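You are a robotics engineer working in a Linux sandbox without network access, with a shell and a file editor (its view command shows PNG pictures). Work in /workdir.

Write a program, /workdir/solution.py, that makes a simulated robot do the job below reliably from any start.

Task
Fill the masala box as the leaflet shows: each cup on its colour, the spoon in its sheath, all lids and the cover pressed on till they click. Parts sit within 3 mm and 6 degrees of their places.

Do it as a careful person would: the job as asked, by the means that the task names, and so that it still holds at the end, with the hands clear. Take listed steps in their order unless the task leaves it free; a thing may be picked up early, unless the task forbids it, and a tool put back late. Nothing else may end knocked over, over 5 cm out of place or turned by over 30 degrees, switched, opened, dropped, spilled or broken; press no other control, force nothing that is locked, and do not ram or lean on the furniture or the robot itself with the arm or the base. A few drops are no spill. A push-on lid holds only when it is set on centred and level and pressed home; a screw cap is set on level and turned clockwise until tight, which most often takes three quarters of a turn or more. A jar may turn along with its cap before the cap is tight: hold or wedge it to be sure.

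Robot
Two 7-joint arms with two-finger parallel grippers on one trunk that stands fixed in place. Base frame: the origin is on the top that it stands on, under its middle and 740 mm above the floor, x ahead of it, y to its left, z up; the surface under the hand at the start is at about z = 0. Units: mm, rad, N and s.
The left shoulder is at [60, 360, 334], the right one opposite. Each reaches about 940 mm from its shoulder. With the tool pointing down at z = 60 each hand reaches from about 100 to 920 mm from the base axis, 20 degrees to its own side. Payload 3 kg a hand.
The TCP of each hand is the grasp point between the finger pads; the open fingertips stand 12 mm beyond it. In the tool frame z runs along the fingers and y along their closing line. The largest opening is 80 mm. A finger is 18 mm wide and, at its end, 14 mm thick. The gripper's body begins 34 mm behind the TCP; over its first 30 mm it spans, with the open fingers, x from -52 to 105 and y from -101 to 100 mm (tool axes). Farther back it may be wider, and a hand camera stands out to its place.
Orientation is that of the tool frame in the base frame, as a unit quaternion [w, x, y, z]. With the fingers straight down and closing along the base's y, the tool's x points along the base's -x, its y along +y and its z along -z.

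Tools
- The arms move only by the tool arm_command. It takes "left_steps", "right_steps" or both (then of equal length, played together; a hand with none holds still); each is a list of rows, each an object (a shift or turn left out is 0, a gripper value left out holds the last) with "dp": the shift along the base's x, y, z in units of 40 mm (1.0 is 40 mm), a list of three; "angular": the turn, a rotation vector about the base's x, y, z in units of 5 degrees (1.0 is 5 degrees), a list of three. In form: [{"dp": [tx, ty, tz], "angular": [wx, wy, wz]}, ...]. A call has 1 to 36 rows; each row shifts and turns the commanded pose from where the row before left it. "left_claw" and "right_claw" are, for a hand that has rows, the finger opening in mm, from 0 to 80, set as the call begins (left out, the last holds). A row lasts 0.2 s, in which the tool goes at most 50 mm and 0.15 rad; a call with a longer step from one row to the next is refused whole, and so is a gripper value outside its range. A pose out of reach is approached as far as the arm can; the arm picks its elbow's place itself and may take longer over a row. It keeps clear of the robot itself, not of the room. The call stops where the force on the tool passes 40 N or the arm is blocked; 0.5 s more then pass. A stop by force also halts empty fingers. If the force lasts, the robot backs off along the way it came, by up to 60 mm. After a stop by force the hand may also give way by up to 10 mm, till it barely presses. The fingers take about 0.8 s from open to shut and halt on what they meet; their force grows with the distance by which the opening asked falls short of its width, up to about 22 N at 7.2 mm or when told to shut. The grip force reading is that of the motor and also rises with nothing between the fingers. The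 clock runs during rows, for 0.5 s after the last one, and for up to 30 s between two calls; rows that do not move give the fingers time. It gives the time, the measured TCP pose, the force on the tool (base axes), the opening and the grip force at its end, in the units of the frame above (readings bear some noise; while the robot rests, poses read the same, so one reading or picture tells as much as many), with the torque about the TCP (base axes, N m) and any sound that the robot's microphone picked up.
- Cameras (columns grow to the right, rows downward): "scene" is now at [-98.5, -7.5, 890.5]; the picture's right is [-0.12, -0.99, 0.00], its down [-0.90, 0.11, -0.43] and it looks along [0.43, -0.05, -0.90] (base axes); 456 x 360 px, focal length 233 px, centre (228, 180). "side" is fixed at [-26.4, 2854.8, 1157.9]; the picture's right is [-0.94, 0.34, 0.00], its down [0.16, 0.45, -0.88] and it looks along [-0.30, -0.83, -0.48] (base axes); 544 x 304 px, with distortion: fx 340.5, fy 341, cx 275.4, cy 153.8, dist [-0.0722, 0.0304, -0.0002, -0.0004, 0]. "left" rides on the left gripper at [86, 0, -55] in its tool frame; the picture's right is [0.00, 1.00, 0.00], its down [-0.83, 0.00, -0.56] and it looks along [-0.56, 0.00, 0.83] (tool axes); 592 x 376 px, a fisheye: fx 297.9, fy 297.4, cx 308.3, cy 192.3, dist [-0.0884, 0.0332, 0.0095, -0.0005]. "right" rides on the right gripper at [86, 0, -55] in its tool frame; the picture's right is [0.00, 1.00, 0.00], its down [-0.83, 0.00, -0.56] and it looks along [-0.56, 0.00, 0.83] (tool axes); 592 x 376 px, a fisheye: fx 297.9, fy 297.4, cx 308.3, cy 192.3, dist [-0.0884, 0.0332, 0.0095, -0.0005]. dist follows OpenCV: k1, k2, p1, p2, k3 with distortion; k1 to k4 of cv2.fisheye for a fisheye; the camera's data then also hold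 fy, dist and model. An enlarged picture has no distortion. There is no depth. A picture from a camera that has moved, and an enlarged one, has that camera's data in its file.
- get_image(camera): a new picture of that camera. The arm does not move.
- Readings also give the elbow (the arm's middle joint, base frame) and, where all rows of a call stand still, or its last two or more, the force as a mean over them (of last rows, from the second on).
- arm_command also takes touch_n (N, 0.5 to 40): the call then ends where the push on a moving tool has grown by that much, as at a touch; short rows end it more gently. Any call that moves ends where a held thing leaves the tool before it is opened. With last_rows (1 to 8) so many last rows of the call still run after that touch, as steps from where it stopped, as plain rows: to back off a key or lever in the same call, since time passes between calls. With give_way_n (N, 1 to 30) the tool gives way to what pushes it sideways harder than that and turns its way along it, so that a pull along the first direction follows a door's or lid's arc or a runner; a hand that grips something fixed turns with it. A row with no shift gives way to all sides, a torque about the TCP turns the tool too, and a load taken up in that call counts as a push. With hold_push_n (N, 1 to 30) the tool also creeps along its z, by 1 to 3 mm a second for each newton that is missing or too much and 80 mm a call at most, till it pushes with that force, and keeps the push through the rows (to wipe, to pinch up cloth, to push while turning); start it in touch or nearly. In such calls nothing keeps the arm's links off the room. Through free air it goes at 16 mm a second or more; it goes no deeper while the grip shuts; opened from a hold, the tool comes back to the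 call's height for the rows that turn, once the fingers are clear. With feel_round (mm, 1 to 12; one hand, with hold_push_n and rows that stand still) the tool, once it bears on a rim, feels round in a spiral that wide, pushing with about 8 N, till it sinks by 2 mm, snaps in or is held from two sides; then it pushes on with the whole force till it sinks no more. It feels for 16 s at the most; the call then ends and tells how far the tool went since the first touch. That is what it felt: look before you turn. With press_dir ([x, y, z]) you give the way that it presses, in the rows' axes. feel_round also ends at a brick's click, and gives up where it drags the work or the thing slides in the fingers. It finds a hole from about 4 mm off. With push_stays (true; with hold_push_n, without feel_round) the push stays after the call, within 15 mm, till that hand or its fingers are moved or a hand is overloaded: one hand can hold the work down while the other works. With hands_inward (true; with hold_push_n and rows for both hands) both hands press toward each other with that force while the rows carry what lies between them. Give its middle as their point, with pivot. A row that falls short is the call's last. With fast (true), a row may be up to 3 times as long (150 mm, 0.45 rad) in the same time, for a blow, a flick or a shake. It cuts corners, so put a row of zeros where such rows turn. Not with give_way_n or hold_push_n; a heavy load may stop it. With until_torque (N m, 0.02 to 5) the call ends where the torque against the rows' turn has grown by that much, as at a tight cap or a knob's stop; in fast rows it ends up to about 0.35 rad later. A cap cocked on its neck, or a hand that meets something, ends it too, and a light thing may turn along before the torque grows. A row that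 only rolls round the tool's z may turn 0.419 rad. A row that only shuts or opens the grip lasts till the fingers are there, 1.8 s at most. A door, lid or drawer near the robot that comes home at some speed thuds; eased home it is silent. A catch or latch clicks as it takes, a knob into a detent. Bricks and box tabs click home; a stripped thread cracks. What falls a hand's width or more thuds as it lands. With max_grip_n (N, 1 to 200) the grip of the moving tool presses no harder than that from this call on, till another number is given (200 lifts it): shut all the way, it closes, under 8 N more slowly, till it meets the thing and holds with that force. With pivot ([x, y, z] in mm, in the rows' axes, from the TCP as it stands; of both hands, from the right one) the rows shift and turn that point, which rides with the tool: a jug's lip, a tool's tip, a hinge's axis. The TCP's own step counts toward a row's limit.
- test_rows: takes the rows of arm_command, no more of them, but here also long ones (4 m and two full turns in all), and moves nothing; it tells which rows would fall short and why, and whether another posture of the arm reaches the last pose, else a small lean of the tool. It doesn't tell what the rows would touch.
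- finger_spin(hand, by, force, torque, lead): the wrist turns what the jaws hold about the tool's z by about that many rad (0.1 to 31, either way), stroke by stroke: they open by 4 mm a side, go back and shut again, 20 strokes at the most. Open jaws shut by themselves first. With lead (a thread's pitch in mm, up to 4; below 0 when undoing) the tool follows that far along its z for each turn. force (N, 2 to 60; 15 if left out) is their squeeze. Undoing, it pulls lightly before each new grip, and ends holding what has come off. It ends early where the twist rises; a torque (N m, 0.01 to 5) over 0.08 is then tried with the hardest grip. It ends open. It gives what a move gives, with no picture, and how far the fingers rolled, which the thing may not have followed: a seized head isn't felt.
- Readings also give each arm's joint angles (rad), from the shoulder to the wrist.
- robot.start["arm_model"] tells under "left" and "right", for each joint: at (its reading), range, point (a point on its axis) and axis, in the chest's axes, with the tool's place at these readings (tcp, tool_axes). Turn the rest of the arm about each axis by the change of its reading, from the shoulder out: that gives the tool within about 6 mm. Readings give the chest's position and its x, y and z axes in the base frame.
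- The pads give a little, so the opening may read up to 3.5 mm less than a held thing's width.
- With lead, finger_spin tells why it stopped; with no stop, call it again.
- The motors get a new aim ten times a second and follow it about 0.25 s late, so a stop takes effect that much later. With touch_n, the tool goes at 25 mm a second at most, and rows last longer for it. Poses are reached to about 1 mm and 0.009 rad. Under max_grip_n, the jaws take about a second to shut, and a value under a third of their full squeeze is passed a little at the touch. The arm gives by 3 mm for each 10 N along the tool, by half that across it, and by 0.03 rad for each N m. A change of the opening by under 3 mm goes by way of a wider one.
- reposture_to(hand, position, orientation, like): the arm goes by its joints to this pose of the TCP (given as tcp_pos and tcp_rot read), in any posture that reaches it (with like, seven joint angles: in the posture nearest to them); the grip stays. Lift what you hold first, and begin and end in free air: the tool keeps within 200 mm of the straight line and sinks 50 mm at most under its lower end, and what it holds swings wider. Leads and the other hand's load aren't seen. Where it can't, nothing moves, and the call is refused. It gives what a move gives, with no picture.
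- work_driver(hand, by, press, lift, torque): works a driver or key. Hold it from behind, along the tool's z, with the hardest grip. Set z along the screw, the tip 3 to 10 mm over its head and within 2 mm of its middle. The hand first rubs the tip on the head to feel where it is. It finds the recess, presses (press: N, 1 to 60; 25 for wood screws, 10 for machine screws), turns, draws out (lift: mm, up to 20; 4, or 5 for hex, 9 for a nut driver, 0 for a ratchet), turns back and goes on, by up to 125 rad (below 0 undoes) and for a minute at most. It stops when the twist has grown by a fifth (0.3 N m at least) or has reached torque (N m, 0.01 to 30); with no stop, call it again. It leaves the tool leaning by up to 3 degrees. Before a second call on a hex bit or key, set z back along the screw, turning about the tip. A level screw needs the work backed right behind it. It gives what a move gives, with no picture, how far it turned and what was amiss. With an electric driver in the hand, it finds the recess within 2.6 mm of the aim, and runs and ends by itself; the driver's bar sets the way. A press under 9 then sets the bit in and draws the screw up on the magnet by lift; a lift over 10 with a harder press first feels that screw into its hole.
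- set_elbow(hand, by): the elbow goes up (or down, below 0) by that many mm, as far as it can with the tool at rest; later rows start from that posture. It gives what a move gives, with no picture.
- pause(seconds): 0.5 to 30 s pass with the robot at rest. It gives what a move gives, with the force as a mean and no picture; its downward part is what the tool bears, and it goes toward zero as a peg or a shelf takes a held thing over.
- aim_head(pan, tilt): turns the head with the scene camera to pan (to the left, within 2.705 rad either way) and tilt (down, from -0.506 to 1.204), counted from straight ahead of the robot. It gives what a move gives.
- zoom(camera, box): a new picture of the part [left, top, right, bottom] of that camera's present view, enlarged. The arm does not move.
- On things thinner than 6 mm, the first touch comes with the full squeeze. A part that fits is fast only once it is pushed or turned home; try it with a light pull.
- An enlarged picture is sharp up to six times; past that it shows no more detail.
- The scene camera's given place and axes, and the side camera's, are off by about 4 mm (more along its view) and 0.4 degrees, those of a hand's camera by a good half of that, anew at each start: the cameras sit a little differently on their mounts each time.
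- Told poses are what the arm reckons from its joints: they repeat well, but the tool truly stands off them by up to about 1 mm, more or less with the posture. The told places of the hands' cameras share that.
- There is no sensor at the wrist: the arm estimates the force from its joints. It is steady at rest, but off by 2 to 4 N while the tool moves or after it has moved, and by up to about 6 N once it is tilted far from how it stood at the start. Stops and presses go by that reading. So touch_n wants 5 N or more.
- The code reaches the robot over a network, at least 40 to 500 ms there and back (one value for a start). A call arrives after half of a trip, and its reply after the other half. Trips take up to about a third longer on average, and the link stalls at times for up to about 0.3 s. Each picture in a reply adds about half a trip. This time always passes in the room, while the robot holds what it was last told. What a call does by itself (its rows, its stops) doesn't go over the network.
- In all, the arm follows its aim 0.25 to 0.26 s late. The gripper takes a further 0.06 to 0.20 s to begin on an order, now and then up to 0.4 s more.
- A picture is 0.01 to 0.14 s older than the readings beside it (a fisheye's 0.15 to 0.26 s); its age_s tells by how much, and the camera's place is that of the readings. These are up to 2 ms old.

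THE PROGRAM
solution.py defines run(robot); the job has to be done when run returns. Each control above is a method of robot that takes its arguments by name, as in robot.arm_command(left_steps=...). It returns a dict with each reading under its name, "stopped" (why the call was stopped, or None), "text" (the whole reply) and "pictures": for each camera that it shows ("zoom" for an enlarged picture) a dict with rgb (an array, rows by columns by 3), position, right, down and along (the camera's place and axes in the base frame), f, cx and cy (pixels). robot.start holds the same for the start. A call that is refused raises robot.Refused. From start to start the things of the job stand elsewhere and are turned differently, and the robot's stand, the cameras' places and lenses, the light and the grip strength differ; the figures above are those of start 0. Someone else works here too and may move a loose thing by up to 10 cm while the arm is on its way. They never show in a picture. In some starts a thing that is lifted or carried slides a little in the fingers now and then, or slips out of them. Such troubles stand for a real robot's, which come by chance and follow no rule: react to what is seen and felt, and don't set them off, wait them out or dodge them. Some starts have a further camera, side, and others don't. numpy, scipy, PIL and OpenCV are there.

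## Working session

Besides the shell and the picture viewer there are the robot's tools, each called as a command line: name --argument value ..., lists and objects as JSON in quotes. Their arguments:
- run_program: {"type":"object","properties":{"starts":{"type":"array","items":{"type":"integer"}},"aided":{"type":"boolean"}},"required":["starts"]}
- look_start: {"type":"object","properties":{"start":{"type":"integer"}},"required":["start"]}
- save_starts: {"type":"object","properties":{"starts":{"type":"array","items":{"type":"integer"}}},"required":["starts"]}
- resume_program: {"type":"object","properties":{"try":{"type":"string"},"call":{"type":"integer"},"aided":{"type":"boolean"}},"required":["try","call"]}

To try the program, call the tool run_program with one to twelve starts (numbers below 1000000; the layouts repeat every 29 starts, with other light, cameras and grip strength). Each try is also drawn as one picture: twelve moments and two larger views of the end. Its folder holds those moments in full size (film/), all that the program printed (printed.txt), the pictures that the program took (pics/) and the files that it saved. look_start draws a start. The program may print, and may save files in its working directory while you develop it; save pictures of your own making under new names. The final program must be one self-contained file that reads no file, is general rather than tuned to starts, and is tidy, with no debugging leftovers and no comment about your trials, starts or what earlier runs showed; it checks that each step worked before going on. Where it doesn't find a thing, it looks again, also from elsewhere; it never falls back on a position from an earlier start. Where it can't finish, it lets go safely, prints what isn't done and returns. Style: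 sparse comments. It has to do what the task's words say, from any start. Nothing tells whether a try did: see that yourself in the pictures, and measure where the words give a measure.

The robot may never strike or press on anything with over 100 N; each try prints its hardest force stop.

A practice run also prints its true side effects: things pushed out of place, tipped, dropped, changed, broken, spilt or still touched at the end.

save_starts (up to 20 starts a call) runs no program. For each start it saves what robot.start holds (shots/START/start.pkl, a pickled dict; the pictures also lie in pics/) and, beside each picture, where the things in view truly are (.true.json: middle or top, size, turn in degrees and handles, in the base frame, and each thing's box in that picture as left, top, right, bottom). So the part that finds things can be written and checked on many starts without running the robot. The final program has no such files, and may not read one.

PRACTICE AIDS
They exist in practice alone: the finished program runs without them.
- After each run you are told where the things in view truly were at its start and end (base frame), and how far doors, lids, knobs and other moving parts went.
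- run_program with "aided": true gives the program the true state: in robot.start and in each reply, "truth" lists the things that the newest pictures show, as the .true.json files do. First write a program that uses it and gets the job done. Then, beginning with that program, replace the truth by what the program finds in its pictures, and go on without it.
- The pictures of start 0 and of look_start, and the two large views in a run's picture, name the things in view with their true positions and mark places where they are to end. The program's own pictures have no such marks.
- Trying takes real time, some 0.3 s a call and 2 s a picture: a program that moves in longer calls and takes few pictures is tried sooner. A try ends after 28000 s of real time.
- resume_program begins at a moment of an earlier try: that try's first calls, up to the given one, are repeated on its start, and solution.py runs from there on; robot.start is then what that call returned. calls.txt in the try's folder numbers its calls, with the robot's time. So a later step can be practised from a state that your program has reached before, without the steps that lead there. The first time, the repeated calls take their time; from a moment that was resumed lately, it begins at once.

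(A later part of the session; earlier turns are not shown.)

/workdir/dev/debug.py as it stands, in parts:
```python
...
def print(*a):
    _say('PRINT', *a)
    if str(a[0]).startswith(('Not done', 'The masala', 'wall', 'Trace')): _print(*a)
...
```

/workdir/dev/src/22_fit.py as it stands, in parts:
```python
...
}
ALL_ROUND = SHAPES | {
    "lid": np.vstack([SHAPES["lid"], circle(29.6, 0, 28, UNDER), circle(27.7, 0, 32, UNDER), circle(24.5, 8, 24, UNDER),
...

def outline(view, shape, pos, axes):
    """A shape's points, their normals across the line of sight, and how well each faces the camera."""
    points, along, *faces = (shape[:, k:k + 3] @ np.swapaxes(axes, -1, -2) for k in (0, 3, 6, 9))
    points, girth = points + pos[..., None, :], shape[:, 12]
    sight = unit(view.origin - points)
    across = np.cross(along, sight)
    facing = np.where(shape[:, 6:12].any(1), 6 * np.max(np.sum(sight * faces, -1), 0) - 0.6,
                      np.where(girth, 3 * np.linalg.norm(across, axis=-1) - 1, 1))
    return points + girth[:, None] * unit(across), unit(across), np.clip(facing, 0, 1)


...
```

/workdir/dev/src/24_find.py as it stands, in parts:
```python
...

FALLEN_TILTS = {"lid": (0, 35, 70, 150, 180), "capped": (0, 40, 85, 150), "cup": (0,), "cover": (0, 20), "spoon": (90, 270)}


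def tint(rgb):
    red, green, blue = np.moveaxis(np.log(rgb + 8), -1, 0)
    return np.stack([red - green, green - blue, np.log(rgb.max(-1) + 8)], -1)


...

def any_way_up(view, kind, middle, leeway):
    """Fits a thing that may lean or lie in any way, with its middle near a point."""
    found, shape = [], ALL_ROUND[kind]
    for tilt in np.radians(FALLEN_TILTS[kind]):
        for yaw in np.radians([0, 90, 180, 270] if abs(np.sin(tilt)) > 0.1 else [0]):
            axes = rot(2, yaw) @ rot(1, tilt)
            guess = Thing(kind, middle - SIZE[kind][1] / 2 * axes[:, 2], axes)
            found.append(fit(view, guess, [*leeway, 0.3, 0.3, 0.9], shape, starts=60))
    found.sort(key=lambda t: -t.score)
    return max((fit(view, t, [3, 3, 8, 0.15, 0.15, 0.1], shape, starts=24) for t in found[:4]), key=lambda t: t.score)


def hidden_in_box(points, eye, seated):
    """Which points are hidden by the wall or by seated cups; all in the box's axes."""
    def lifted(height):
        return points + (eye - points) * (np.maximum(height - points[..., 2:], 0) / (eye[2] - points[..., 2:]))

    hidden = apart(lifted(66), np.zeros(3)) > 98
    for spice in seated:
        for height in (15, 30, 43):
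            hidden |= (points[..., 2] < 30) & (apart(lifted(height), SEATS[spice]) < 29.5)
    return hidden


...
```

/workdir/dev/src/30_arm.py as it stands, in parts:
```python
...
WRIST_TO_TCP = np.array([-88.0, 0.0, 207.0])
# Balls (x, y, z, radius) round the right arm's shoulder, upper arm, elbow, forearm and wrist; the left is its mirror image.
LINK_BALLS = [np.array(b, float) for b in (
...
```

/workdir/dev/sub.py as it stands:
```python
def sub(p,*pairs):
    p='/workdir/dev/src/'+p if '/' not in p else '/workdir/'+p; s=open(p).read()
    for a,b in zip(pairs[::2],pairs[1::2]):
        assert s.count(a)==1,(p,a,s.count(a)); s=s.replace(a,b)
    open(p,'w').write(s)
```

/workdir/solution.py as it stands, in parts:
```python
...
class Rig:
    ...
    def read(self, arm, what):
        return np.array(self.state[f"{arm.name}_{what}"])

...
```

```bash
cd /workdir; cp -r dev/src dev/src_v5; python - <<'P'
import re
exec(open('dev/sub.py').read())
s=open('dev/src/22_fit.py').read()
i=s.index('ALL_ROUND = '); j=s.index('\n\n\ndef outline')
open('dev/src/22_fit.py','w').write(s[:i].rstrip('\n')+s[j:])
s=open('dev/src/24_find.py').read()
i=s.index('FALLEN_TILTS = '); j=s.index('def tint(')
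s=s[:i]+s[j:]
i=s.index('def any_way_up'); j=s.index('def hidden_in_box')
s=s[:i]+s[j:]
open('dev/src/24_find.py','w').write(s)
sub('30_arm.py',"# Balls (x, y, z, radius) round the right arm's shoulder, upper arm, elbow, forearm and wrist; the left is its mirror image.","# Balls (x, y, z, radius) round the right arm's shoulder, upper arm, elbow, forearm and wrist; the left mirrors it.")
P
dev/build.sh; awk 'length>120{n++} length>130{print FILENAME": "FNR": "length} END{print n}' solution.py; python -m pyflakes solution.py 2>&1 | head; cp solution.py dev/plain_026.py
```

```text
1654 lines
13
python3.13: No module named pyflakes
```

run_program --starts '[2001,2002,2003,2004,2005,2006,2007,2008,2009,2010,2011,2012]'

```text
start 2001: the program ran to its end; ended at 630 s after 439 calls; force stops 0; side effects: none; picture: runs/026_start2001/film.png
truly, at the start (base frame, mm): masala box middle [401.0, -46.0, 33.0], turned -82.0 degrees; salt cup middle [408.0, 157.0, 31.0], turned 142.0 degrees; turmeric cup middle [322.0, 117.0, 31.0], turned -161.0 degrees; pepper cup middle [571.0, 282.0, 19.0], turned 77.0 degrees; chilli cup middle [408.0, 255.0, 31.0], turned -90.0 degrees; cardamom cup middle [431.0, 441.0, 19.0], turned -64.0 degrees; coriander cup middle [547.0, 368.0, 25.0], turned 149.0 degrees; fenugreek cup middle [322.0, 205.0, 31.0], turned 83.0 degrees; spice spoon middle [252.0, 145.0, 41.0], turned -90.0 degrees; cup lid middle [303.0, 391.0, 24.0], turned 31.0 degrees; cup lid middle [190.0, 155.0, 18.0], turned 155.0 degrees; cup lid middle [223.0, 56.0, 12.0], turned -164.0 degrees; cup lid middle [208.0, 300.0, 22.0], turned 88.0 degrees; cup lid middle [207.0, -427.0, 21.0], turned -1.0 degrees; cup lid middle [166.0,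 -251.0, 12.0], turned 110.0 degrees; window cover middle [384.0, -329.0, 30.0], turned -13.0 degrees
truly, at the end (base frame, mm): masala box middle [401.0, -46.0, 33.0], turned -82.0 degrees; salt cup middle [402.0, -46.0, 23.0], turned -171.0 degrees; turmeric cup middle [411.0, -109.0, 23.0], turned -123.0 degrees; pepper cup middle [461.0, -71.0, 23.0], turned 65.0 degrees; chilli cup middle [453.0, -7.0, 23.0], turned -112.0 degrees; cardamom cup middle [393.0, 18.0, 23.0], turned 134.0 degrees; coriander cup middle [343.0, -21.0, 23.0], turned -152.0 degrees; fenugreek cup middle [350.0, -85.0, 23.0], turned 81.0 degrees; spice spoon middle [485.0, -34.0, 33.0], turned -83.0 degrees; cup lid middle [461.0, -71.0, 46.0], turned -111.0 degrees; cup lid middle [453.0, -7.0, 46.0], turned 73.0 degrees; cup lid middle [402.0, -46.0, 46.0], turned -156.0 degrees; cup lid middle [343.0, -21.0, 46.0], turned 15.0 degrees; cup lid middle [350.0, -85.0, 46.0], turned 27.0 degrees; cup lid middle [393.0, 18.0, 46.0], turned 49.0 degrees; cup lid middle [411.0, -109.0, 46.0], turned 117.0 degrees
The masala box is filled and closed.

start 2002: the program ran to its end; ended at 657 s after 403 calls; force stops 0; side effects: none; picture: runs/026_start2002/film.png
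truly, at the start (base frame, mm): masala box middle [400.0, -150.0, 33.0], turned -100.0 degrees; salt cup middle [578.0, 185.0, 19.0], turned 142.0 degrees; turmeric cup middle [186.0, -54.0, 19.0], turned -1.0 degrees; pepper cup middle [363.0, 130.0, 31.0], turned 171.0 degrees; chilli cup middle [195.0, 23.0, 25.0], turned 81.0 degrees; cardamom cup middle [480.0, 286.0, 31.0], turned 14.0 degrees; coriander cup middle [173.0, 248.0, 19.0], turned 31.0 degrees; fenugreek cup middle [336.0, 35.0, 31.0], turned 171.0 degrees; spice spoon middle [252.0, 45.0, 41.0], turned -90.0 degrees; cup lid middle [466.0, 188.0, 24.0], turned -159.0 degrees; cup lid middle [369.0, 349.0, 12.0], turned 55.0 degrees; cup lid middle [332.0, 258.0, 24.0], turned -172.0 degrees; cup lid middle [218.0, 140.0, 24.0], turned -173.0 degrees; cup lid middle [221.0, -309.0, 20.0], turned -14.0 degrees; cup lid middle [241.0, -538.0, 24.0], turned 149.0 degrees; window cover middle [449.0, -546.0, 29.0], turned 54.0 degrees
truly, at the end (base frame, mm): masala box middle [400.0, -150.0, 33.0], turned -100.0 degrees; salt cup middle [400.0, -151.0, 23.0], turned 122.0 degrees; turmeric cup middle [388.0, -212.0, 23.0], turned -13.0 degrees; pepper cup middle [449.0, -192.0, 23.0], turned 100.0 degrees; chilli cup middle [460.0, -129.0, 23.0], turned -30.0 degrees; cardamom cup middle [412.0, -87.0, 23.0], turned -57.0 degrees; coriander cup middle [351.0, -109.0, 23.0], turned 40.0 degrees; fenugreek cup middle [339.0, -171.0, 23.0], turned 130.0 degrees; spice spoon middle [483.0, -166.0, 33.0], turned -101.0 degrees; cup lid middle [400.0, -151.0, 46.0], turned -159.0 degrees; cup lid middle [449.0, -192.0, 46.0], turned 24.0 degrees; cup lid middle [460.0, -129.0, 46.0], turned 8.0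 degrees; cup lid middle [412.0, -87.0, 46.0], turned 146.0 degrees; cup lid middle [351.0, -109.0, 46.0], turned -76.0 degrees; cup lid middle [339.0, -171.0, 46.0], turned 96.0 degrees; cup lid middle [388.0, -212.0, 46.0], turned -141.0 degrees
The masala box is filled and closed.

start 2003: the program ran to its end; ended at 856 s after 477 calls; force stops 0; side effects: none; picture: runs/026_start2003/film.png
truly, at the start (base frame, mm): masala box middle [363.0, -271.0, 33.0], turned -91.0 degrees; salt cup middle [172.0, 83.0, 19.0], turned 131.0 degrees; turmeric cup middle [345.0, -81.0, 31.0], turned 165.0 degrees; pepper cup middle [355.0, 249.0, 19.0], turned 70.0 degrees; chilli cup middle [230.0, 248.0, 19.0], turned 70.0 degrees; cardamom cup middle [509.0, 76.0, 31.0], turned 138.0 degrees; coriander cup middle [465.0, 219.0, 25.0], turned 173.0 degrees; fenugreek cup middle [324.0, 101.0, 31.0], turned -180.0 degrees; spice spoon middle [252.0, -55.0, 41.0], turned -90.0 degrees; cup lid middle [180.0, -42.0, 12.0], turned 65.0 degrees; cup lid middle [198.0, -173.0, 12.0], turned 163.0 degrees; cup lid middle [252.0, 155.0, 24.0], turned -90.0 degrees; cup lid middle [454.0, -20.0, 24.0], turned 8.0 degrees; cup lid middle [264.0, -499.0, 24.0], turned 99.0 degrees; cup lid middle [205.0, -291.0, 12.0], turned 158.0 degrees; cup lid middle [205.0, -637.0, 21.0], turned -26.0 degrees
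truly, at the end (base frame, mm): masala box middle [364.0, -271.0, 33.0], turned -91.0 degrees; salt cup middle [363.0, -272.0, 23.0], turned -161.0 degrees; turmeric cup middle [362.0, -335.0, 23.0], turned 144.0 degrees; pepper cup middle [418.0, -304.0, 23.0], turned -141.0 degrees; chilli cup middle [420.0, -241.0, 23.0], turned 178.0 degrees; cardamom cup middle [365.0, -208.0, 23.0], turned 86.0 degrees; coriander cup middle [309.0, -238.0, 23.0], turned 171.0 degrees; fenugreek cup middle [308.0, -303.0, 23.0], turned 149.0 degrees; spice spoon middle [449.0, -273.0, 33.0], turned -91.0 degrees; cup lid middle [365.0, -208.0, 46.0], turned 174.0 degrees; cup lid middle [418.0, -304.0, 46.0], turned -172.0 degrees; cup lid middle [420.0, -241.0, 46.0], turned -58.0 degrees; cup lid middle [363.0, -272.0, 46.0], turned 0.0 degrees; cup lid middle [308.0, -303.0, 46.0], turned 168.0 degrees; cup lid middle [309.0, -238.0, 46.0], turned 105.0 degrees; cup lid middle [362.0, -335.0, 46.0], turned 65.0 degrees
coriander cup capped and seated: the lid slipped out of the left hand
The masala box is filled and closed.

start 2004: the program ran to its end; ended at 700 s after 470 calls; force stops 0; side effects: none; picture: runs/026_start2004/film.png
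truly, at the start (base frame, mm): masala box middle [349.0, -155.0, 33.0], turned -171.0 degrees; salt cup middle [387.0, 74.0, 31.0], turned 81.0 degrees; turmeric cup middle [160.0, -97.0, 19.0], turned -3.0 degrees; pepper cup middle [312.0, 320.0, 25.0], turned 24.0 degrees; chilli cup middle [441.0, 155.0, 31.0], turned -94.0 degrees; cardamom cup middle [546.0, 176.0, 25.0], turned 85.0 degrees; coriander cup middle [472.0, 270.0, 31.0], turned -35.0 degrees; fenugreek cup middle [560.0, 264.0, 19.0], turned -8.0 degrees; cup lid middle [176.0, 37.0, 12.0], turned 159.0 degrees; cup lid middle [153.0, 233.0, 12.0], turned 175.0 degrees; cup lid middle [221.0, 345.0, 12.0], turned 52.0 degrees; cup lid middle [245.0, 204.0, 24.0], turned 84.0 degrees; cup lid middle [152.0, -261.0, 12.0], turned 176.0 degrees; cup lid middle [295.0, -616.0, 18.0], turned -83.0 degrees; window cover middle [464.0, -507.0, 30.0], turned 169.0 degrees; masala leaflet middle [642.0, -145.0, 133.0], turned -90.0 degrees
truly, at the end (base frame, mm): masala box middle [349.0, -155.0, 33.0], turned -171.0 degrees; salt cup middle [349.0, -156.0, 23.0], turned 50.0 degrees; turmeric cup middle [286.0, -166.0, 23.0], turned 96.0 degrees; pepper cup middle [325.0, -214.0, 23.0], turned 85.0 degrees; chilli cup middle [389.0, -205.0, 23.0], turned -15.0 degrees; cardamom cup middle [412.0, -146.0, 23.0], turned 155.0 degrees; coriander cup middle [372.0, -96.0, 23.0], turned -136.0 degrees; fenugreek cup middle [309.0, -106.0, 23.0], turned 81.0 degrees; spice spoon middle [362.0, -239.0, 33.0], turned -172.0 degrees; cup lid middle [349.0, -156.0, 46.0], turned 138.0 degrees; cup lid middle [286.0, -166.0, 46.0], turned -17.0 degrees; cup lid middle [309.0, -106.0, 46.0], turned 110.0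 degrees; cup lid middle [325.0, -214.0, 46.0], turned 103.0 degrees; cup lid middle [372.0, -96.0, 46.0], turned 55.0 degrees; cup lid middle [412.0, -146.0, 46.0], turned -23.0 degrees; cup lid middle [389.0, -205.0, 46.0], turned 56.0 degrees
turmeric cup capped and seated: the right arm cannot get there
The masala box is filled and closed.

start 2005: the program ran to its end; ended at 710 s after 487 calls; force stops 0; side effects: none; picture: runs/026_start2005/film.png
truly, at the start (base frame, mm): masala box middle [397.0, -188.0, 33.0], turned -90.0 degrees; salt cup middle [431.0, 44.0, 31.0], turned 59.0 degrees; turmeric cup middle [343.0, -1.0, 27.0], turned -77.0 degrees; pepper cup middle [407.0, 283.0, 31.0], turned -60.0 degrees; chilli cup middle [195.0, 118.0, 25.0], turned 55.0 degrees; cardamom cup middle [438.0, 152.0, 31.0], turned 114.0 degrees; coriander cup middle [292.0, 262.0, 31.0], turned 175.0 degrees; fenugreek cup middle [563.0, 249.0, 19.0], turned 70.0 degrees; cup lid middle [203.0, -72.0, 12.0], turned -159.0 degrees; cup lid middle [285.0, 115.0, 24.0], turned -3.0 degrees; cup lid middle [208.0, 235.0, 22.0], turned -59.0 degrees; cup lid middle [260.0, 352.0, 12.0], turned 131.0 degrees; cup lid middle [401.0, -363.0, 24.0], turned -42.0 degrees; cup lid middle [156.0, -259.0, 12.0], turned -97.0 degrees; window cover middle [389.0, -547.0, 30.0], turned 91.0 degrees; masala leaflet middle [644.0, -108.0, 133.0], turned -91.0 degrees
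truly, at the end (base frame, mm): masala box middle [397.0, -188.0, 33.0], turned -90.0 degrees; salt cup middle [398.0, -188.0, 23.0], turned -1.0 degrees; turmeric cup middle [343.0, -1.0, 27.0], turned -77.0 degrees; pepper cup middle [407.0, 283.0, 31.0], turned -60.0 degrees; chilli cup middle [453.0, -156.0, 23.0], turned 74.0 degrees; cardamom cup middle [438.0, 152.0, 31.0], turned 114.0 degrees; coriander cup middle [292.0, 262.0, 31.0], turned 175.0 degrees; fenugreek cup middle [563.0, 249.0, 19.0], turned 70.0 degrees; spice spoon middle [482.0, -188.0, 33.0], turned -91.0 degrees; cup lid middle [398.0, -188.0, 46.0], turned 160.0 degrees; cup lid middle [453.0, -156.0, 46.0], turned -33.0 degrees; cup lid middle [208.0, 235.0, 22.0], turned -59.0 degrees; cup lid middle [260.0, 352.0, 12.0], turned 131.0 degrees; cup lid middle [407.0, 283.0, 54.0], turned 27.0 degrees; cup lid middle [156.0, -259.0, 12.0], turned -97.0 degrees; cup lid middle [208.0, -577.0, 24.0], turned 113.0 degrees
pepper cup capped and seated: the lid slipped out of the right hand
pepper cup capped and seated: the pepper cup is not to be seen
pepper cup capped and seated: the pepper cup is not to be seen
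Not done: pepper cup capped and seated; cardamom cup capped and seated; turmeric cup capped and seated; fenugreek cup capped and seated; coriander cup capped and seated; cover pressed on

start 2006: the program ran to its end; ended at 590 s after 406 calls; force stops 0; side effects: none; picture: runs/026_start2006/film.png
truly, at the start (base frame, mm): masala box middle [407.0, -167.0, 33.0], turned -95.0 degrees; salt cup middle [556.0, 155.0, 19.0], turned 91.0 degrees; turmeric cup middle [205.0, -158.0, 19.0], turned 2.0 degrees; pepper cup middle [483.0, 111.0, 31.0], turned -99.0 degrees; chilli cup middle [253.0, 215.0, 31.0], turned 74.0 degrees; cardamom cup middle [443.0, 341.0, 19.0], turned 20.0 degrees; coriander cup middle [289.0, 346.0, 19.0], turned -53.0 degrees; fenugreek cup middle [358.0, 132.0, 31.0], turned -115.0 degrees; spice spoon middle [252.0, 45.0, 41.0], turned -90.0 degrees; cup lid middle [398.0, 243.0, 24.0], turned -146.0 degrees; cup lid middle [166.0, 184.0, 12.0], turned 97.0 degrees; cup lid middle [180.0, -49.0, 12.0], turned 21.0 degrees; cup lid middle [506.0, 242.0, 24.0], turned -18.0 degrees; cup lid middle [183.0, -245.0, 12.0], turned 136.0 degrees; cup lid middle [305.0, -607.0, 20.0], turned -32.0 degrees; window cover middle [418.0, -445.0, 30.0], turned -90.0 degrees
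truly, at the end (base frame, mm): masala box middle [408.0, -166.0, 33.0], turned -95.0 degrees; salt cup middle [409.0, -167.0, 23.0], turned 85.0 degrees; turmeric cup middle [402.0, -230.0, 23.0], turned -2.0 degrees; pepper cup middle [461.0, -204.0, 23.0], turned 75.0 degrees; chilli cup middle [467.0, -140.0, 23.0], turned 88.0 degrees; cardamom cup middle [415.0, -102.0, 23.0], turned 105.0 degrees; coriander cup middle [356.0, -129.0, 23.0], turned -9.0 degrees; fenugreek cup middle [350.0, -192.0, 23.0], turned -111.0 degrees; spice spoon middle [493.0, -175.0, 33.0], turned -97.0 degrees; cup lid middle [467.0, -140.0, 46.0], turned -102.0 degrees; cup lid middle [402.0, -230.0, 46.0], turned 131.0 degrees; cup lid middle [461.0, -204.0, 46.0], turned -164.0 degrees; cup lid middle [409.0, -167.0, 46.0], turned -34.0 degrees; cup lid middle [350.0, -192.0, 46.0], turned 110.0 degrees; cup lid middle [356.0, -129.0, 46.0], turned -40.0 degrees; cup lid middle [415.0, -102.0, 46.0], turned 72.0 degrees
The masala box is filled and closed.

start 2007: the program ran to its end; ended at 595 s after 405 calls; force stops 1, the hardest at 40 N; side effects: none; picture: runs/026_start2007/film.png
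truly, at the start (base frame, mm): masala box middle [372.0, -245.0, 33.0], turned -90.0 degrees; salt cup middle [582.0, 38.0, 19.0], turned -112.0 degrees; turmeric cup middle [425.0, 248.0, 19.0], turned 13.0 degrees; pepper cup middle [494.0, -87.0, 31.0], turned -3.0 degrees; chilli cup middle [366.0, 122.0, 31.0], turned -179.0 degrees; cardamom cup middle [545.0, 153.0, 25.0], turned -6.0 degrees; coriander cup middle [329.0, 218.0, 25.0], turned 96.0 degrees; fenugreek cup middle [220.0, -245.0, 19.0], turned -55.0 degrees; cup lid middle [174.0, -61.0, 12.0], turned 29.0 degrees; cup lid middle [388.0, -78.0, 24.0], turned 4.0 degrees; cup lid middle [246.0, 197.0, 24.0], turned 25.0 degrees; cup lid middle [402.0, 35.0, 24.0], turned 31.0 degrees; cup lid middle [239.0, -403.0, 22.0], turned -37.0 degrees; cup lid middle [238.0, -580.0, 24.0], turned 27.0 degrees; cup lid middle [173.0, -678.0, 12.0], turned 102.0 degrees; window cover middle [502.0, -592.0, 30.0], turned -7.0 degrees
truly, at the end (base frame, mm): masala box middle [373.0, -247.0, 33.0], turned -93.0 degrees; salt cup middle [372.0, -247.0, 23.0], turned -114.0 degrees; turmeric cup middle [370.0, -311.0, 23.0], turned 90.0 degrees; pepper cup middle [426.0, -282.0, 23.0], turned -176.0 degrees; chilli cup middle [429.0, -218.0, 23.0], turned 68.0 degrees; cardamom cup middle [377.0, -183.0, 23.0], turned -89.0 degrees; coriander cup middle [319.0, -212.0, 23.0], turned 63.0 degrees; fenugreek cup middle [315.0, -276.0, 23.0], turned -59.0 degrees; spice spoon middle [457.0, -252.0, 33.0], turned -94.0 degrees; cup lid middle [426.0, -282.0, 46.0], turned -164.0 degrees; cup lid middle [372.0, -247.0, 46.0], turned 41.0 degrees; cup lid middle [377.0, -183.0, 46.0], turned -128.0 degrees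; cup lid middle [429.0, -218.0, 46.0], turned -132.0 degrees; cup lid middle [319.0, -212.0, 46.0], turned -111.0 degrees; cup lid middle [315.0, -276.0, 46.0], turned 103.0 degrees; cup lid middle [370.0, -311.0, 46.0], turned -110.0 degrees
The masala box is filled and closed.

start 2008: the program ran to its end; ended at 1039 s after 570 calls; force stops 1, the hardest at 40 N; side effects: none; picture: runs/026_start2008/film.png
truly, at the start (base frame, mm): masala box middle [339.0, -49.0, 33.0], turned 91.0 degrees; salt cup middle [491.0, 176.0, 31.0], turned -175.0 degrees; turmeric cup middle [500.0, 12.0, 19.0], turned -81.0 degrees; pepper cup middle [555.0, 269.0, 19.0], turned 173.0 degrees; chilli cup middle [408.0, 255.0, 31.0], turned -90.0 degrees; cardamom cup middle [334.0, 291.0, 31.0], turned 14.0 degrees; coriander cup middle [563.0, 349.0, 19.0], turned 23.0 degrees; fenugreek cup middle [166.0, 105.0, 19.0], turned 171.0 degrees; spice spoon middle [252.0, 145.0, 41.0], turned -90.0 degrees; cup lid middle [324.0, 135.0, 24.0], turned 68.0 degrees; cup lid middle [308.0, 440.0, 12.0], turned -27.0 degrees; cup lid middle [205.0, 423.0, 18.0], turned -111.0 degrees; cup lid middle [239.0, 305.0, 24.0], turned -116.0 degrees; cup lid middle [152.0, 26.0, 12.0], turned -90.0 degrees; cup lid middle [157.0, -144.0, 12.0], turned 80.0 degrees; cup lid middle [296.0, -503.0, 20.0], turned -71.0 degrees
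truly, at the end (base frame, mm): masala box middle [338.0, -49.0, 33.0], turned 91.0 degrees; salt cup middle [338.0, -49.0, 23.0], turned -174.0 degrees; turmeric cup middle [337.0, 15.0, 23.0], turned -130.0 degrees; pepper cup middle [282.0, -18.0, 23.0], turned -35.0 degrees; chilli cup middle [283.0, -83.0, 23.0], turned -49.0 degrees; cardamom cup middle [341.0, -113.0, 23.0], turned -134.0 degrees; coriander cup middle [395.0, -80.0, 23.0], turned -166.0 degrees; fenugreek cup middle [393.0, -16.0, 23.0], turned -177.0 degrees; spice spoon middle [254.0, -51.0, 33.0], turned 91.0 degrees; cup lid middle [338.0, -49.0, 46.0], turned 60.0 degrees; cup lid middle [337.0, 15.0, 46.0], turned -156.0 degrees; cup lid middle [395.0, -80.0, 46.0], turned 111.0 degrees; cup lid middle [393.0, -16.0, 46.0], turned -54.0 degrees; cup lid middle [341.0, -113.0, 46.0], turned 152.0 degrees; cup lid middle [283.0, -83.0, 46.0], turned 122.0 degrees; cup lid middle [282.0, -18.0, 46.0], turned -90.0 degrees
coriander cup capped and seated: no clear way for the left arm
coriander cup capped and seated: the left arm cannot get there
coriander cup capped and seated: stopped (right hand): the force on the tool passed its limit at 40 N (the readings are from after the stop); the commanded pose is now the measured one
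The masala box is filled and closed.

start 2009: the program ran to its end; ended at 924 s after 519 calls; force stops 0; side effects: none; picture: runs/026_start2009/film.png
truly, at the start (base frame, mm): masala box middle [391.0, -175.0, 33.0], turned -96.0 degrees; salt cup middle [496.0, -5.0, 26.0], turned -8.0 degrees; turmeric cup middle [391.0, 87.0, 31.0], turned 76.0 degrees; pepper cup middle [586.0, 168.0, 19.0], turned -110.0 degrees; chilli cup middle [160.0, 127.0, 19.0], turned -23.0 degrees; cardamom cup middle [521.0, 251.0, 31.0], turned 4.0 degrees; coriander cup middle [171.0, 225.0, 19.0], turned 152.0 degrees; fenugreek cup middle [174.0, 34.0, 19.0], turned 96.0 degrees; cup lid middle [377.0, 211.0, 24.0], turned -113.0 degrees; cup lid middle [493.0, 343.0, 12.0], turned 88.0 degrees; cup lid middle [218.0, -79.0, 12.0], turned -151.0 degrees; cup lid middle [242.0, 330.0, 12.0], turned 25.0 degrees; cup lid middle [171.0, -178.0, 12.0], turned 92.0 degrees; cup lid middle [443.0, -346.0, 24.0], turned -65.0 degrees; window cover middle [431.0, -564.0, 30.0], turned -68.0 degrees; masala leaflet middle [649.0, -141.0, 133.0], turned -89.0 degrees
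truly, at the end (base frame, mm): masala box middle [392.0, -173.0, 33.0], turned -99.0 degrees; salt cup middle [393.0, -174.0, 23.0], turned 13.0 degrees; turmeric cup middle [382.0, -237.0, 23.0], turned -73.0 degrees; pepper cup middle [441.0, -213.0, 23.0], turned 59.0 degrees; chilli cup middle [453.0, -150.0, 23.0], turned -2.0 degrees; cardamom cup middle [402.0, -110.0, 23.0], turned -5.0 degrees; coriander cup middle [343.0, -134.0, 23.0], turned -148.0 degrees; fenugreek cup middle [332.0, -196.0, 23.0], turned 67.0 degrees; spice spoon middle [476.0, -187.0, 33.0], turned -100.0 degrees; cup lid middle [453.0, -150.0, 46.0], turned -152.0 degrees; cup lid middle [393.0, -174.0, 46.0], turned -11.0 degrees; cup lid middle [441.0, -213.0, 46.0], turned 45.0 degrees; cup lid middle [343.0, -134.0, 46.0], turned 86.0 degrees; cup lid middle [402.0, -110.0, 46.0], turned -96.0 degrees; cup lid middle [382.0, -237.0, 46.0], turned -55.0 degrees; cup lid middle [332.0, -196.0, 46.0], turned 103.0 degrees
turmeric cup capped and seated: the left arm cannot get there
The masala box is filled and closed.

start 2010: the program ran to its end; ended at 598 s after 415 calls; force stops 0; side effects: none; picture: runs/026_start2010/film.png
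truly, at the start (base frame, mm): masala box middle [381.0, -124.0, 33.0], turned -88.0 degrees; salt cup middle [504.0, 69.0, 31.0], turned 85.0 degrees; turmeric cup middle [408.0, 55.0, 31.0], turned -90.0 degrees; pepper cup middle [487.0, 155.0, 31.0], turned -90.0 degrees; chilli cup middle [572.0, 292.0, 19.0], turned 31.0 degrees; cardamom cup middle [436.0, 257.0, 31.0], turned 76.0 degrees; coriander cup middle [573.0, 204.0, 19.0], turned -144.0 degrees; fenugreek cup middle [188.0, 38.0, 19.0], turned -170.0 degrees; spice spoon middle [252.0, 45.0, 41.0], turned -90.0 degrees; cup lid middle [323.0, 50.0, 24.0], turned -3.0 degrees; cup lid middle [345.0, 355.0, 12.0], turned 127.0 degrees; cup lid middle [173.0, 288.0, 12.0], turned 121.0 degrees; cup lid middle [203.0, 139.0, 20.0], turned -109.0 degrees; cup lid middle [207.0, -461.0, 22.0], turned 85.0 degrees; cup lid middle [223.0, -271.0, 18.0], turned 91.0 degrees; window cover middle [442.0, -549.0, 29.0], turned 87.0 degrees
truly, at the end (base frame, mm): masala box middle [382.0, -125.0, 33.0], turned -88.0 degrees; salt cup middle [381.0, -125.0, 23.0], turned 67.0 degrees; turmeric cup middle [384.0, -189.0, 23.0], turned -48.0 degrees; pepper cup middle [439.0, -154.0, 23.0], turned -118.0 degrees; chilli cup middle [436.0, -91.0, 23.0], turned -148.0 degrees; cardamom cup middle [379.0, -60.0, 23.0], turned 178.0 degrees; coriander cup middle [325.0, -96.0, 23.0], turned 109.0 degrees; fenugreek cup middle [328.0, -160.0, 23.0], turned -118.0 degrees; spice spoon middle [466.0, -121.0, 33.0], turned -88.0 degrees; cup lid middle [381.0, -125.0, 46.0], turned -11.0 degrees; cup lid middle [439.0, -154.0, 46.0], turned 108.0 degrees; cup lid middle [325.0, -96.0, 46.0], turned 114.0 degrees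; cup lid middle [379.0, -60.0, 46.0], turned -19.0 degrees; cup lid middle [384.0, -189.0, 46.0], turned -26.0 degrees; cup lid middle [328.0, -160.0, 46.0], turned -134.0 degrees; cup lid middle [436.0, -91.0, 46.0], turned -58.0 degrees
The masala box is filled and closed.

start 2011: the program ran to its end; ended at 636 s after 426 calls; force stops 0; side effects: none; picture: runs/026_start2011/film.png
truly, at the start (base frame, mm): masala box middle [372.0, -245.0, 33.0], turned -90.0 degrees; salt cup middle [484.0, -105.0, 26.0], turned 170.0 degrees; turmeric cup middle [318.0, 236.0, 19.0], turned -7.0 degrees; pepper cup middle [527.0, 235.0, 19.0], turned -14.0 degrees; chilli cup middle [486.0, 65.0, 31.0], turned -120.0 degrees; cardamom cup middle [587.0, 143.0, 19.0], turned -174.0 degrees; coriander cup middle [330.0, 138.0, 31.0], turned 159.0 degrees; fenugreek cup middle [390.0, 236.0, 19.0], turned 6.0 degrees; spice spoon middle [252.0, -55.0, 41.0], turned -90.0 degrees; cup lid middle [333.0, -67.0, 24.0], turned 92.0 degrees; cup lid middle [161.0, 185.0, 12.0], turned 102.0 degrees; cup lid middle [166.0, 71.0, 12.0], turned -63.0 degrees; cup lid middle [384.0, 19.0, 24.0], turned 52.0 degrees; cup lid middle [188.0, -328.0, 12.0], turned -139.0 degrees; cup lid middle [155.0, -637.0, 12.0], turned 42.0 degrees; cup lid middle [302.0, -728.0, 12.0], turned 167.0 degrees
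truly, at the end (base frame, mm): masala box middle [370.0, -245.0, 33.0], turned -94.0 degrees; salt cup middle [369.0, -245.0, 23.0], turned 144.0 degrees; turmeric cup middle [367.0, -309.0, 23.0], turned 120.0 degrees; pepper cup middle [424.0, -280.0, 23.0], turned -38.0 degrees; chilli cup middle [427.0, -216.0, 23.0], turned -134.0 degrees; cardamom cup middle [375.0, -181.0, 23.0], turned 113.0 degrees; coriander cup middle [317.0, -210.0, 23.0], turned 166.0 degrees; fenugreek cup middle [312.0, -274.0, 23.0], turned 53.0 degrees; spice spoon middle [456.0, -251.0, 33.0], turned -94.0 degrees; cup lid middle [369.0, -245.0, 46.0], turned 124.0 degrees; cup lid middle [367.0, -309.0, 46.0], turned -161.0 degrees; cup lid middle [375.0, -181.0, 46.0], turned -127.0 degrees; cup lid middle [427.0, -216.0, 46.0], turned 39.0 degrees; cup lid middle [317.0, -210.0, 46.0], turned -150.0 degrees; cup lid middle [312.0, -274.0, 46.0], turned 139.0 degrees; cup lid middle [424.0, -280.0, 46.0], turned -170.0 degrees
The masala box is filled and closed.

start 2012: the program ran to its end; ended at 665 s after 427 calls; force stops 0; side effects: none; picture: runs/026_start2012/film.png
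truly, at the start (base frame, mm): masala box middle [214.0, -20.0, 33.0], turned -2.0 degrees; salt cup middle [459.0, -37.0, 19.0], turned -52.0 degrees; turmeric cup middle [278.0, 260.0, 31.0], turned -129.0 degrees; pepper cup middle [334.0, 371.0, 31.0], turned -85.0 degrees; chilli cup middle [294.0, 448.0, 19.0], turned 74.0 degrees; cardamom cup middle [487.0, 355.0, 31.0], turned -90.0 degrees; coriander cup middle [459.0, 446.0, 19.0], turned 110.0 degrees; fenugreek cup middle [170.0, 234.0, 19.0], turned 65.0 degrees; spice spoon middle [252.0, 145.0, 41.0], turned -90.0 degrees; cup lid middle [572.0, 361.0, 12.0], turned -92.0 degrees; cup lid middle [579.0, 280.0, 12.0], turned -77.0 degrees; cup lid middle [191.0, 433.0, 12.0], turned -29.0 degrees; cup lid middle [187.0, 147.0, 18.0], turned 23.0 degrees; cup lid middle [277.0, -212.0, 24.0], turned 168.0 degrees; cup lid middle [162.0, -247.0, 12.0], turned 74.0 degrees; window cover middle [436.0, -404.0, 30.0], turned -80.0 degrees
truly, at the end (base frame, mm): masala box middle [214.0, -20.0, 33.0], turned -2.0 degrees; salt cup middle [214.0, -20.0, 23.0], turned -44.0 degrees; turmeric cup middle [279.0, -21.0, 23.0], turned -141.0 degrees; pepper cup middle [248.0, 35.0, 23.0], turned -6.0 degrees; chilli cup middle [184.0, 37.0, 23.0], turned 2.0 degrees; cardamom cup middle [150.0, -17.0, 23.0], turned 68.0 degrees; coriander cup middle [181.0, -75.0, 23.0], turned 158.0 degrees; fenugreek cup middle [244.0, -76.0, 23.0], turned 93.0 degrees; spice spoon middle [217.0, 65.0, 33.0], turned -3.0 degrees; cup lid middle [214.0, -20.0, 46.0], turned -173.0 degrees; cup lid middle [248.0, 35.0, 46.0], turned 51.0 degrees; cup lid middle [244.0, -76.0, 46.0], turned -71.0 degrees; cup lid middle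 [150.0, -17.0, 46.0], turned 111.0 degrees; cup lid middle [184.0, 37.0, 46.0], turned 147.0 degrees; cup lid middle [181.0, -75.0, 46.0], turned 83.0 degrees; cup lid middle [279.0, -21.0, 46.0], turned 174.0 degrees
The masala box is filled and closed.
```

```bash
cd /workdir; ls runs/026_start2005; grep -n -i "left the\|limit at\|blocked" runs/026_*/calls.txt | cut -c1-260; head -5 runs/026_start2005/calls.txt | cut -c1-300
```

```text
calls.txt
film
film.png
pics
printed.txt
solution.py
1 1.9 s reposture_to
2 3.9 s reposture_to
3 5.0 s pause
4 5.2 s get_image
5 6.7 s zoom
```

```bash
cd /workdir; cat runs/026_start2005/printed.txt | head; ls runs/026_start2005/pics | wc -l; ls runs/026_start2005/pics | tail -5;  awk '{printf "%s:%s:%s ", $1,$2,substr($4,1,4)}' runs/026_start2005/calls.txt | fold -w 200 | sed -n 12,22p
```

```text
pepper cup capped and seated: the lid slipped out of the right hand
pepper cup capped and seated: the pepper cup is not to be seen
pepper cup capped and seated: the pepper cup is not to be seen
Not done: pepper cup capped and seated; cardamom cup capped and seated; turmeric cup capped and seated; fenugreek cup capped and seated; coriander cup capped and seated; cover pressed on
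420
531_right.png
534_right.json
534_right.png
537_right.json
537_right.png
.1:arm_ 161:231.2:arm_ 162:233.2:arm_ 163:235.6:repo 164:235.8:test 165:237.0:paus 166:237.1:zoom 167:237.5:test 168:239.2:arm_ 169:242.6:arm_ 170:244.6:arm_ 171:247.6:repo 172:249.2:repo 173:249.3:te
st 174:250.5:paus 175:250.6:zoom 176:251.1:test 177:252.3:arm_ 178:257.4:arm_ 179:259.4:arm_ 180:262.3:arm_ 181:263.4:paus 182:263.6:zoom 183:266.6:repo 184:267.8:paus 185:268.0:zoom 186:276.1:arm_ 18
7:279.0:repo 188:282.3:repo 189:282.5:test 190:283.6:paus 191:283.8:zoom 192:284.5:test 193:285.9:arm_ 194:288.4:arm_ 195:289.4:arm_ 196:291.5:arm_ 197:294.3:repo 198:296.8:repo 199:297.0:test 200:298
.2:paus 201:298.4:zoom 202:298.8:test 203:300.5:arm_ 204:302.4:arm_ 205:303.7:arm_ 206:305.6:arm_ 207:308.1:repo 208:310.5:repo 209:313.6:repo 210:314.8:paus 211:315.0:get_ 212:316.0:zoom 213:316.6:zo
om 214:317.2:zoom 215:320.0:repo 216:321.1:paus 217:321.3:get_ 218:322.1:zoom 219:322.6:zoom 220:323.2:zoom 221:325.7:repo 222:326.9:paus 223:327.1:get_ 224:327.8:zoom 225:328.5:zoom 226:331.3:repo 22
7:332.5:paus 228:332.6:get_ 229:333.7:zoom 230:334.4:zoom 231:337.6:repo 232:341.0:repo 233:342.2:paus 234:342.3:get_ 235:343.8:zoom 236:347.2:repo 237:348.4:paus 238:348.5:get_ 239:349.8:zoom 240:350
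.5:zoom 241:351.2:zoom 242:354.1:repo 243:355.3:paus 244:355.4:get_ 245:356.6:zoom 246:357.2:zoom 247:357.8:zoom 248:358.4:zoom 249:359.1:zoom 250:361.8:repo 251:363.0:paus 252:363.2:get_ 253:367.4:re
po 254:368.5:paus 255:368.7:get_ 256:372.0:repo 257:373.2:paus 258:373.3:get_ 259:374.8:zoom 260:375.4:zoom 261:376.0:zoom 262:376.5:zoom 263:380.4:repo 264:383.1:repo 265:384.3:paus 266:384.5:get_ 26
7:386.9:repo 268:388.0:paus 269:388.2:get_ 270:388.9:zoom 271:389.7:zoom 272:392.5:repo 273:393.6:paus 274:393.8:get_ 275:394.9:zoom 276:395.7:zoom 277:399.0:repo 278:400.1:paus 279:400.3:get_ 280:401
.5:zoom 281:405.6:repo 282:409.0:repo 283:411.5:repo 284:412.7:paus 285:412.9:get_ 286:414.1:zoom 287:414.8:zoom 288:418.3:repo 289:419.5:paus 290:419.6:get_ 291:421.2:zoom 292:422.0:zoom 293:424.4:re
po 294:425.6:paus 295:425.8:get_ 296:429.8:repo 297:431.0:paus 298:431.2:get_ 299:432.8:zoom 300:433.5:zoom 301:434.1:zoom 302:437.2:repo 303:438.4:paus 304:438.6:get_ 305:443.2:repo 306:444.4:paus 30
```

View /workdir/runs/026_start2005/film.png

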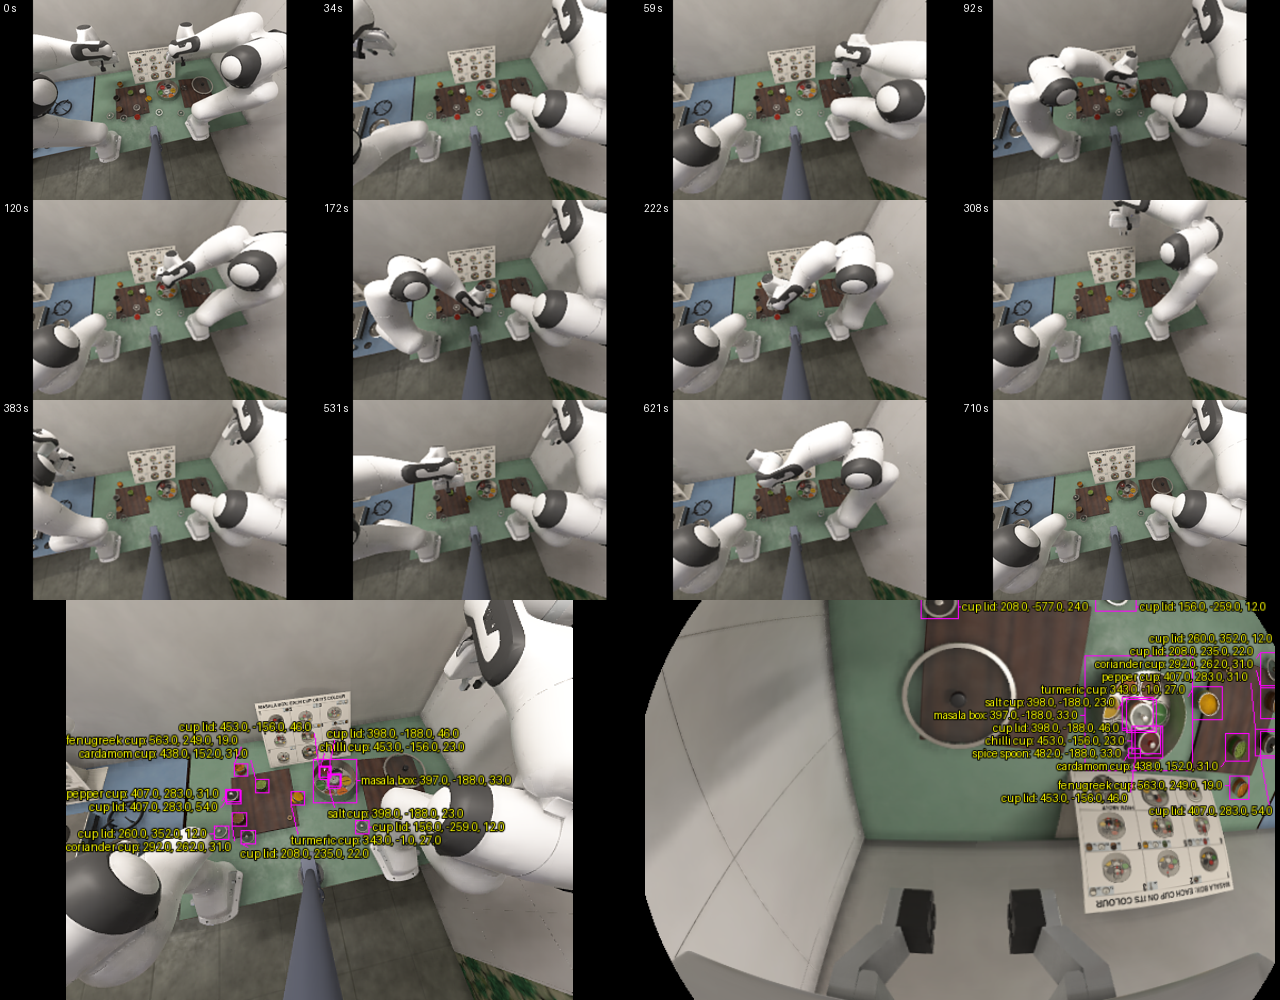

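```bash
cd /workdir; cat > solution.py <<'P'
def run(robot):
    print(robot.start["text"][:1500])
P
for s in 2007 2008; do awk '{printf "%s:%s:%s ", $1,$2,substr($4,1,4)}' runs/026_start$s/calls.txt | fold -w 200 > dev/calls_$s.txt; done; tail -14 dev/calls_2008.txt
```

```text
om 387:694.0:repo 388:696.7:repo 389:698.1:paus 390:698.5:zoom 391:702.3:arm_ 392:715.2:arm_ 393:716.5:repo 394:717.9:paus 395:718.3:zoom 396:724.0:repo 397:726.9:repo 398:727.3:test 399:728.6:paus 40
0:729.0:zoom 401:730.0:test 402:732.0:repo 403:732.3:test 404:734.2:repo 405:734.6:test 406:736.4:repo 407:736.8:test 408:738.4:repo 409:738.8:test 410:740.4:repo 411:740.8:test 412:742.5:arm_ 413:745
.5:repo 414:748.6:repo 415:750.0:paus 416:750.4:get_ 417:751.8:zoom 418:755.0:repo 419:756.4:paus 420:756.8:get_ 421:758.2:zoom 422:761.0:repo 423:762.4:paus 424:762.8:get_ 425:764.7:zoom 426:765.6:zo
om 427:766.6:zoom 428:769.8:repo 429:771.2:paus 430:771.6:get_ 431:773.2:zoom 432:776.8:repo 433:779.7:repo 434:781.1:paus 435:781.5:get_ 436:784.0:zoom 437:787.2:repo 438:788.5:paus 439:788.9:get_ 44
0:793.4:repo 441:794.8:paus 442:795.1:get_ 443:799.7:repo 444:801.1:paus 445:801.5:get_ 446:804.5:repo 447:806.9:repo 448:808.3:paus 449:808.7:get_ 450:812.7:repo 451:814.1:paus 452:814.5:get_ 453:818
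.7:repo 454:821.8:repo 455:825.2:repo 456:826.6:paus 457:826.9:get_ 458:828.6:zoom 459:832.7:repo 460:834.1:paus 461:834.5:get_ 462:836.0:zoom 463:839.1:repo 464:840.5:paus 465:840.9:get_ 466:842.4:zo
om 467:843.3:zoom 468:846.6:repo 469:848.0:paus 470:848.4:get_ 471:850.6:zoom 472:854.2:repo 473:857.2:repo 474:858.6:paus 475:858.9:get_ 476:861.4:zoom 477:862.3:zoom 478:865.4:repo 479:866.7:paus 48
0:867.1:get_ 481:871.2:repo 482:872.5:paus 483:872.9:get_ 484:877.5:repo 485:878.9:paus 486:879.3:get_ 487:882.1:repo 488:884.0:repo 489:885.4:paus 490:885.8:get_ 491:889.6:repo 492:891.0:paus 493:891
.4:get_ 494:896.3:repo 495:899.1:repo 496:900.5:paus 497:900.8:zoom 498:906.1:repo 499:908.9:repo 500:911.4:repo 501:911.8:test 502:913.2:paus 503:913.5:zoom 504:914.6:test 505:916.5:arm_ 506:919.4:ar
m_ 507:920.7:arm_ 508:923.0:arm_ 509:925.5:repo 510:925.9:test 511:927.2:paus 512:927.6:zoom 513:928.4:test 514:930.3:arm_ 515:933.3:arm_ 516:935.6:arm_ 517:937.6:repo 518:938.0:test 519:939.3:paus 52
0:939.7:zoom 521:940.4:test 522:942.0:arm_ 523:945.8:arm_ 524:947.6:arm_ 525:950.1:arm_ 526:952.3:arm_ 527:955.4:repo 528:958.6:repo 529:960.9:repo 530:961.3:test 531:962.6:paus 532:963.0:zoom 533:964
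.1:test 534:966.0:arm_ 535:968.7:arm_ 536:970.1:arm_ 537:973.2:arm_ 538:977.0:repo 539:977.3:test 540:978.7:paus 541:979.1:zoom 542:979.8:test 543:981.3:arm_ 544:987.0:arm_ 545:988.3:arm_ 546:991.6:ar
m_ 547:992.9:paus 548:993.3:zoom 549:995.5:arm_ 550:1000.8:repo 551:1004.2:repo 552:1007.4:repo 553:1007.8:test 554:1009.2:paus 555:1009.5:zoom 556:1010.5:test 557:1013.7:arm_ 558:1016.6:arm_ 559:1018
.1:arm_ 560:1021.0:arm_ 561:1024.6:repo 562:1025.0:test 563:1026.3:paus 564:1026.7:zoom 565:1027.5:test 566:1029.2:arm_ 567:1032.5:arm_ 568:1033.8:arm_ 569:1035.9:arm_ 570:1039.3:repo 
```

resume_program --try "026_start2005" --call 204 --aided true

```text
start 2005: the program ran to its end; ended at 303 s after 0 calls; force stops 0; side effects: dabba lid is still touched; picture: runs/027_start2005/film.png
truly, at the start (base frame, mm): masala box middle [397.0, -188.0, 33.0], turned -90.0 degrees; salt cup middle [431.0, 44.0, 31.0], turned 59.0 degrees; turmeric cup middle [343.0, -1.0, 27.0], turned -77.0 degrees; pepper cup middle [407.0, 283.0, 31.0], turned -60.0 degrees; chilli cup middle [195.0, 118.0, 25.0], turned 55.0 degrees; cardamom cup middle [438.0, 152.0, 31.0], turned 114.0 degrees; coriander cup middle [292.0, 262.0, 31.0], turned 175.0 degrees; fenugreek cup middle [563.0, 249.0, 19.0], turned 70.0 degrees; cup lid middle [203.0, -72.0, 12.0], turned -159.0 degrees; cup lid middle [285.0, 115.0, 24.0], turned -3.0 degrees; cup lid middle [208.0, 235.0, 22.0], turned -59.0 degrees; cup lid middle [260.0, 352.0, 12.0], turned 131.0 degrees; cup lid middle [401.0, -363.0, 24.0], turned -42.0 degrees; cup lid middle [156.0, -259.0, 12.0], turned -97.0 degrees; window cover middle [389.0, -547.0, 30.0], turned 91.0 degrees; masala leaflet middle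 [644.0, -108.0, 133.0], turned -91.0 degrees
truly, at the end (base frame, mm): masala box middle [397.0, -188.0, 33.0], turned -90.0 degrees; salt cup middle [398.0, -188.0, 23.0], turned -1.0 degrees; turmeric cup middle [343.0, -1.0, 27.0], turned -77.0 degrees; pepper cup middle [407.0, 283.0, 31.0], turned -60.0 degrees; chilli cup middle [453.0, -156.0, 23.0], turned 74.0 degrees; cardamom cup middle [438.0, 152.0, 31.0], turned 114.0 degrees; coriander cup middle [292.0, 262.0, 31.0], turned 175.0 degrees; fenugreek cup middle [563.0, 249.0, 19.0], turned 70.0 degrees; cup lid middle [398.0, -188.0, 46.0], turned 160.0 degrees; cup lid middle [453.0, -156.0, 46.0], turned -33.0 degrees; cup lid middle [208.0, 235.0, 22.0], turned -59.0 degrees; cup lid middle [260.0, 352.0, 12.0], turned 131.0 degrees; cup lid middle [407.0, 283.0, 54.0], turned 27.0 degrees; cup lid middle [156.0, -259.0, 12.0], turned -97.0 degrees; window cover middle [389.0, -547.0, 30.0], turned 91.0 degrees; spice board middle [372.0, 155.0, 16.0], turned -90.0 degrees
time: 302.4
left_tcp_pos: [331.0, 519.5, 520.0]
left_tcp_rot: [-0.001, 0.002, 1.0, -0.001]
left_wrist_force: [0.0, -0.2, 0.5]
left_moment: [0.16, 0.0, 0.2]
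left_width: 22.7
left_grip_force: 0.1
left_joint angles: [-0.534, -0.74, 0.002, 2.253, 0.002, 1.63, -0.536]
left_elbow: [-71.0, 282.9, 623.0]
right_tcp_pos: [413.6, 283.8, 79.3]
right_tcp_rot: [-0.239, 0.001, 0.971, -0.006]
right_wrist_force: [-1.2, -0.6, -0.8]
right_moment: [0.04, 0.0, 0.05]
right_width: 0.0
right_grip_force: 19.0
right_joint angles: [0.92, 1.161, 0.101, 0.869, 0.298, 1.412, 0.883]
right_elbow: [249.0, -99.0, 384.8]
right joints allow a turn about the tool's z of: [1.222, -4.712]
chest position: [-0.0, -0.0, 334.1]
chest axes: [[1.0, 0.0, 0.0], [0.0, 1.0, 0.0], [0.0, 0.0, 1.0]]
head pan, tilt: [-0.209, 1.115]
heard: snap
stopped in row 7 (right hand): the held thing left the tool; the commanded pose is now the measured one
```

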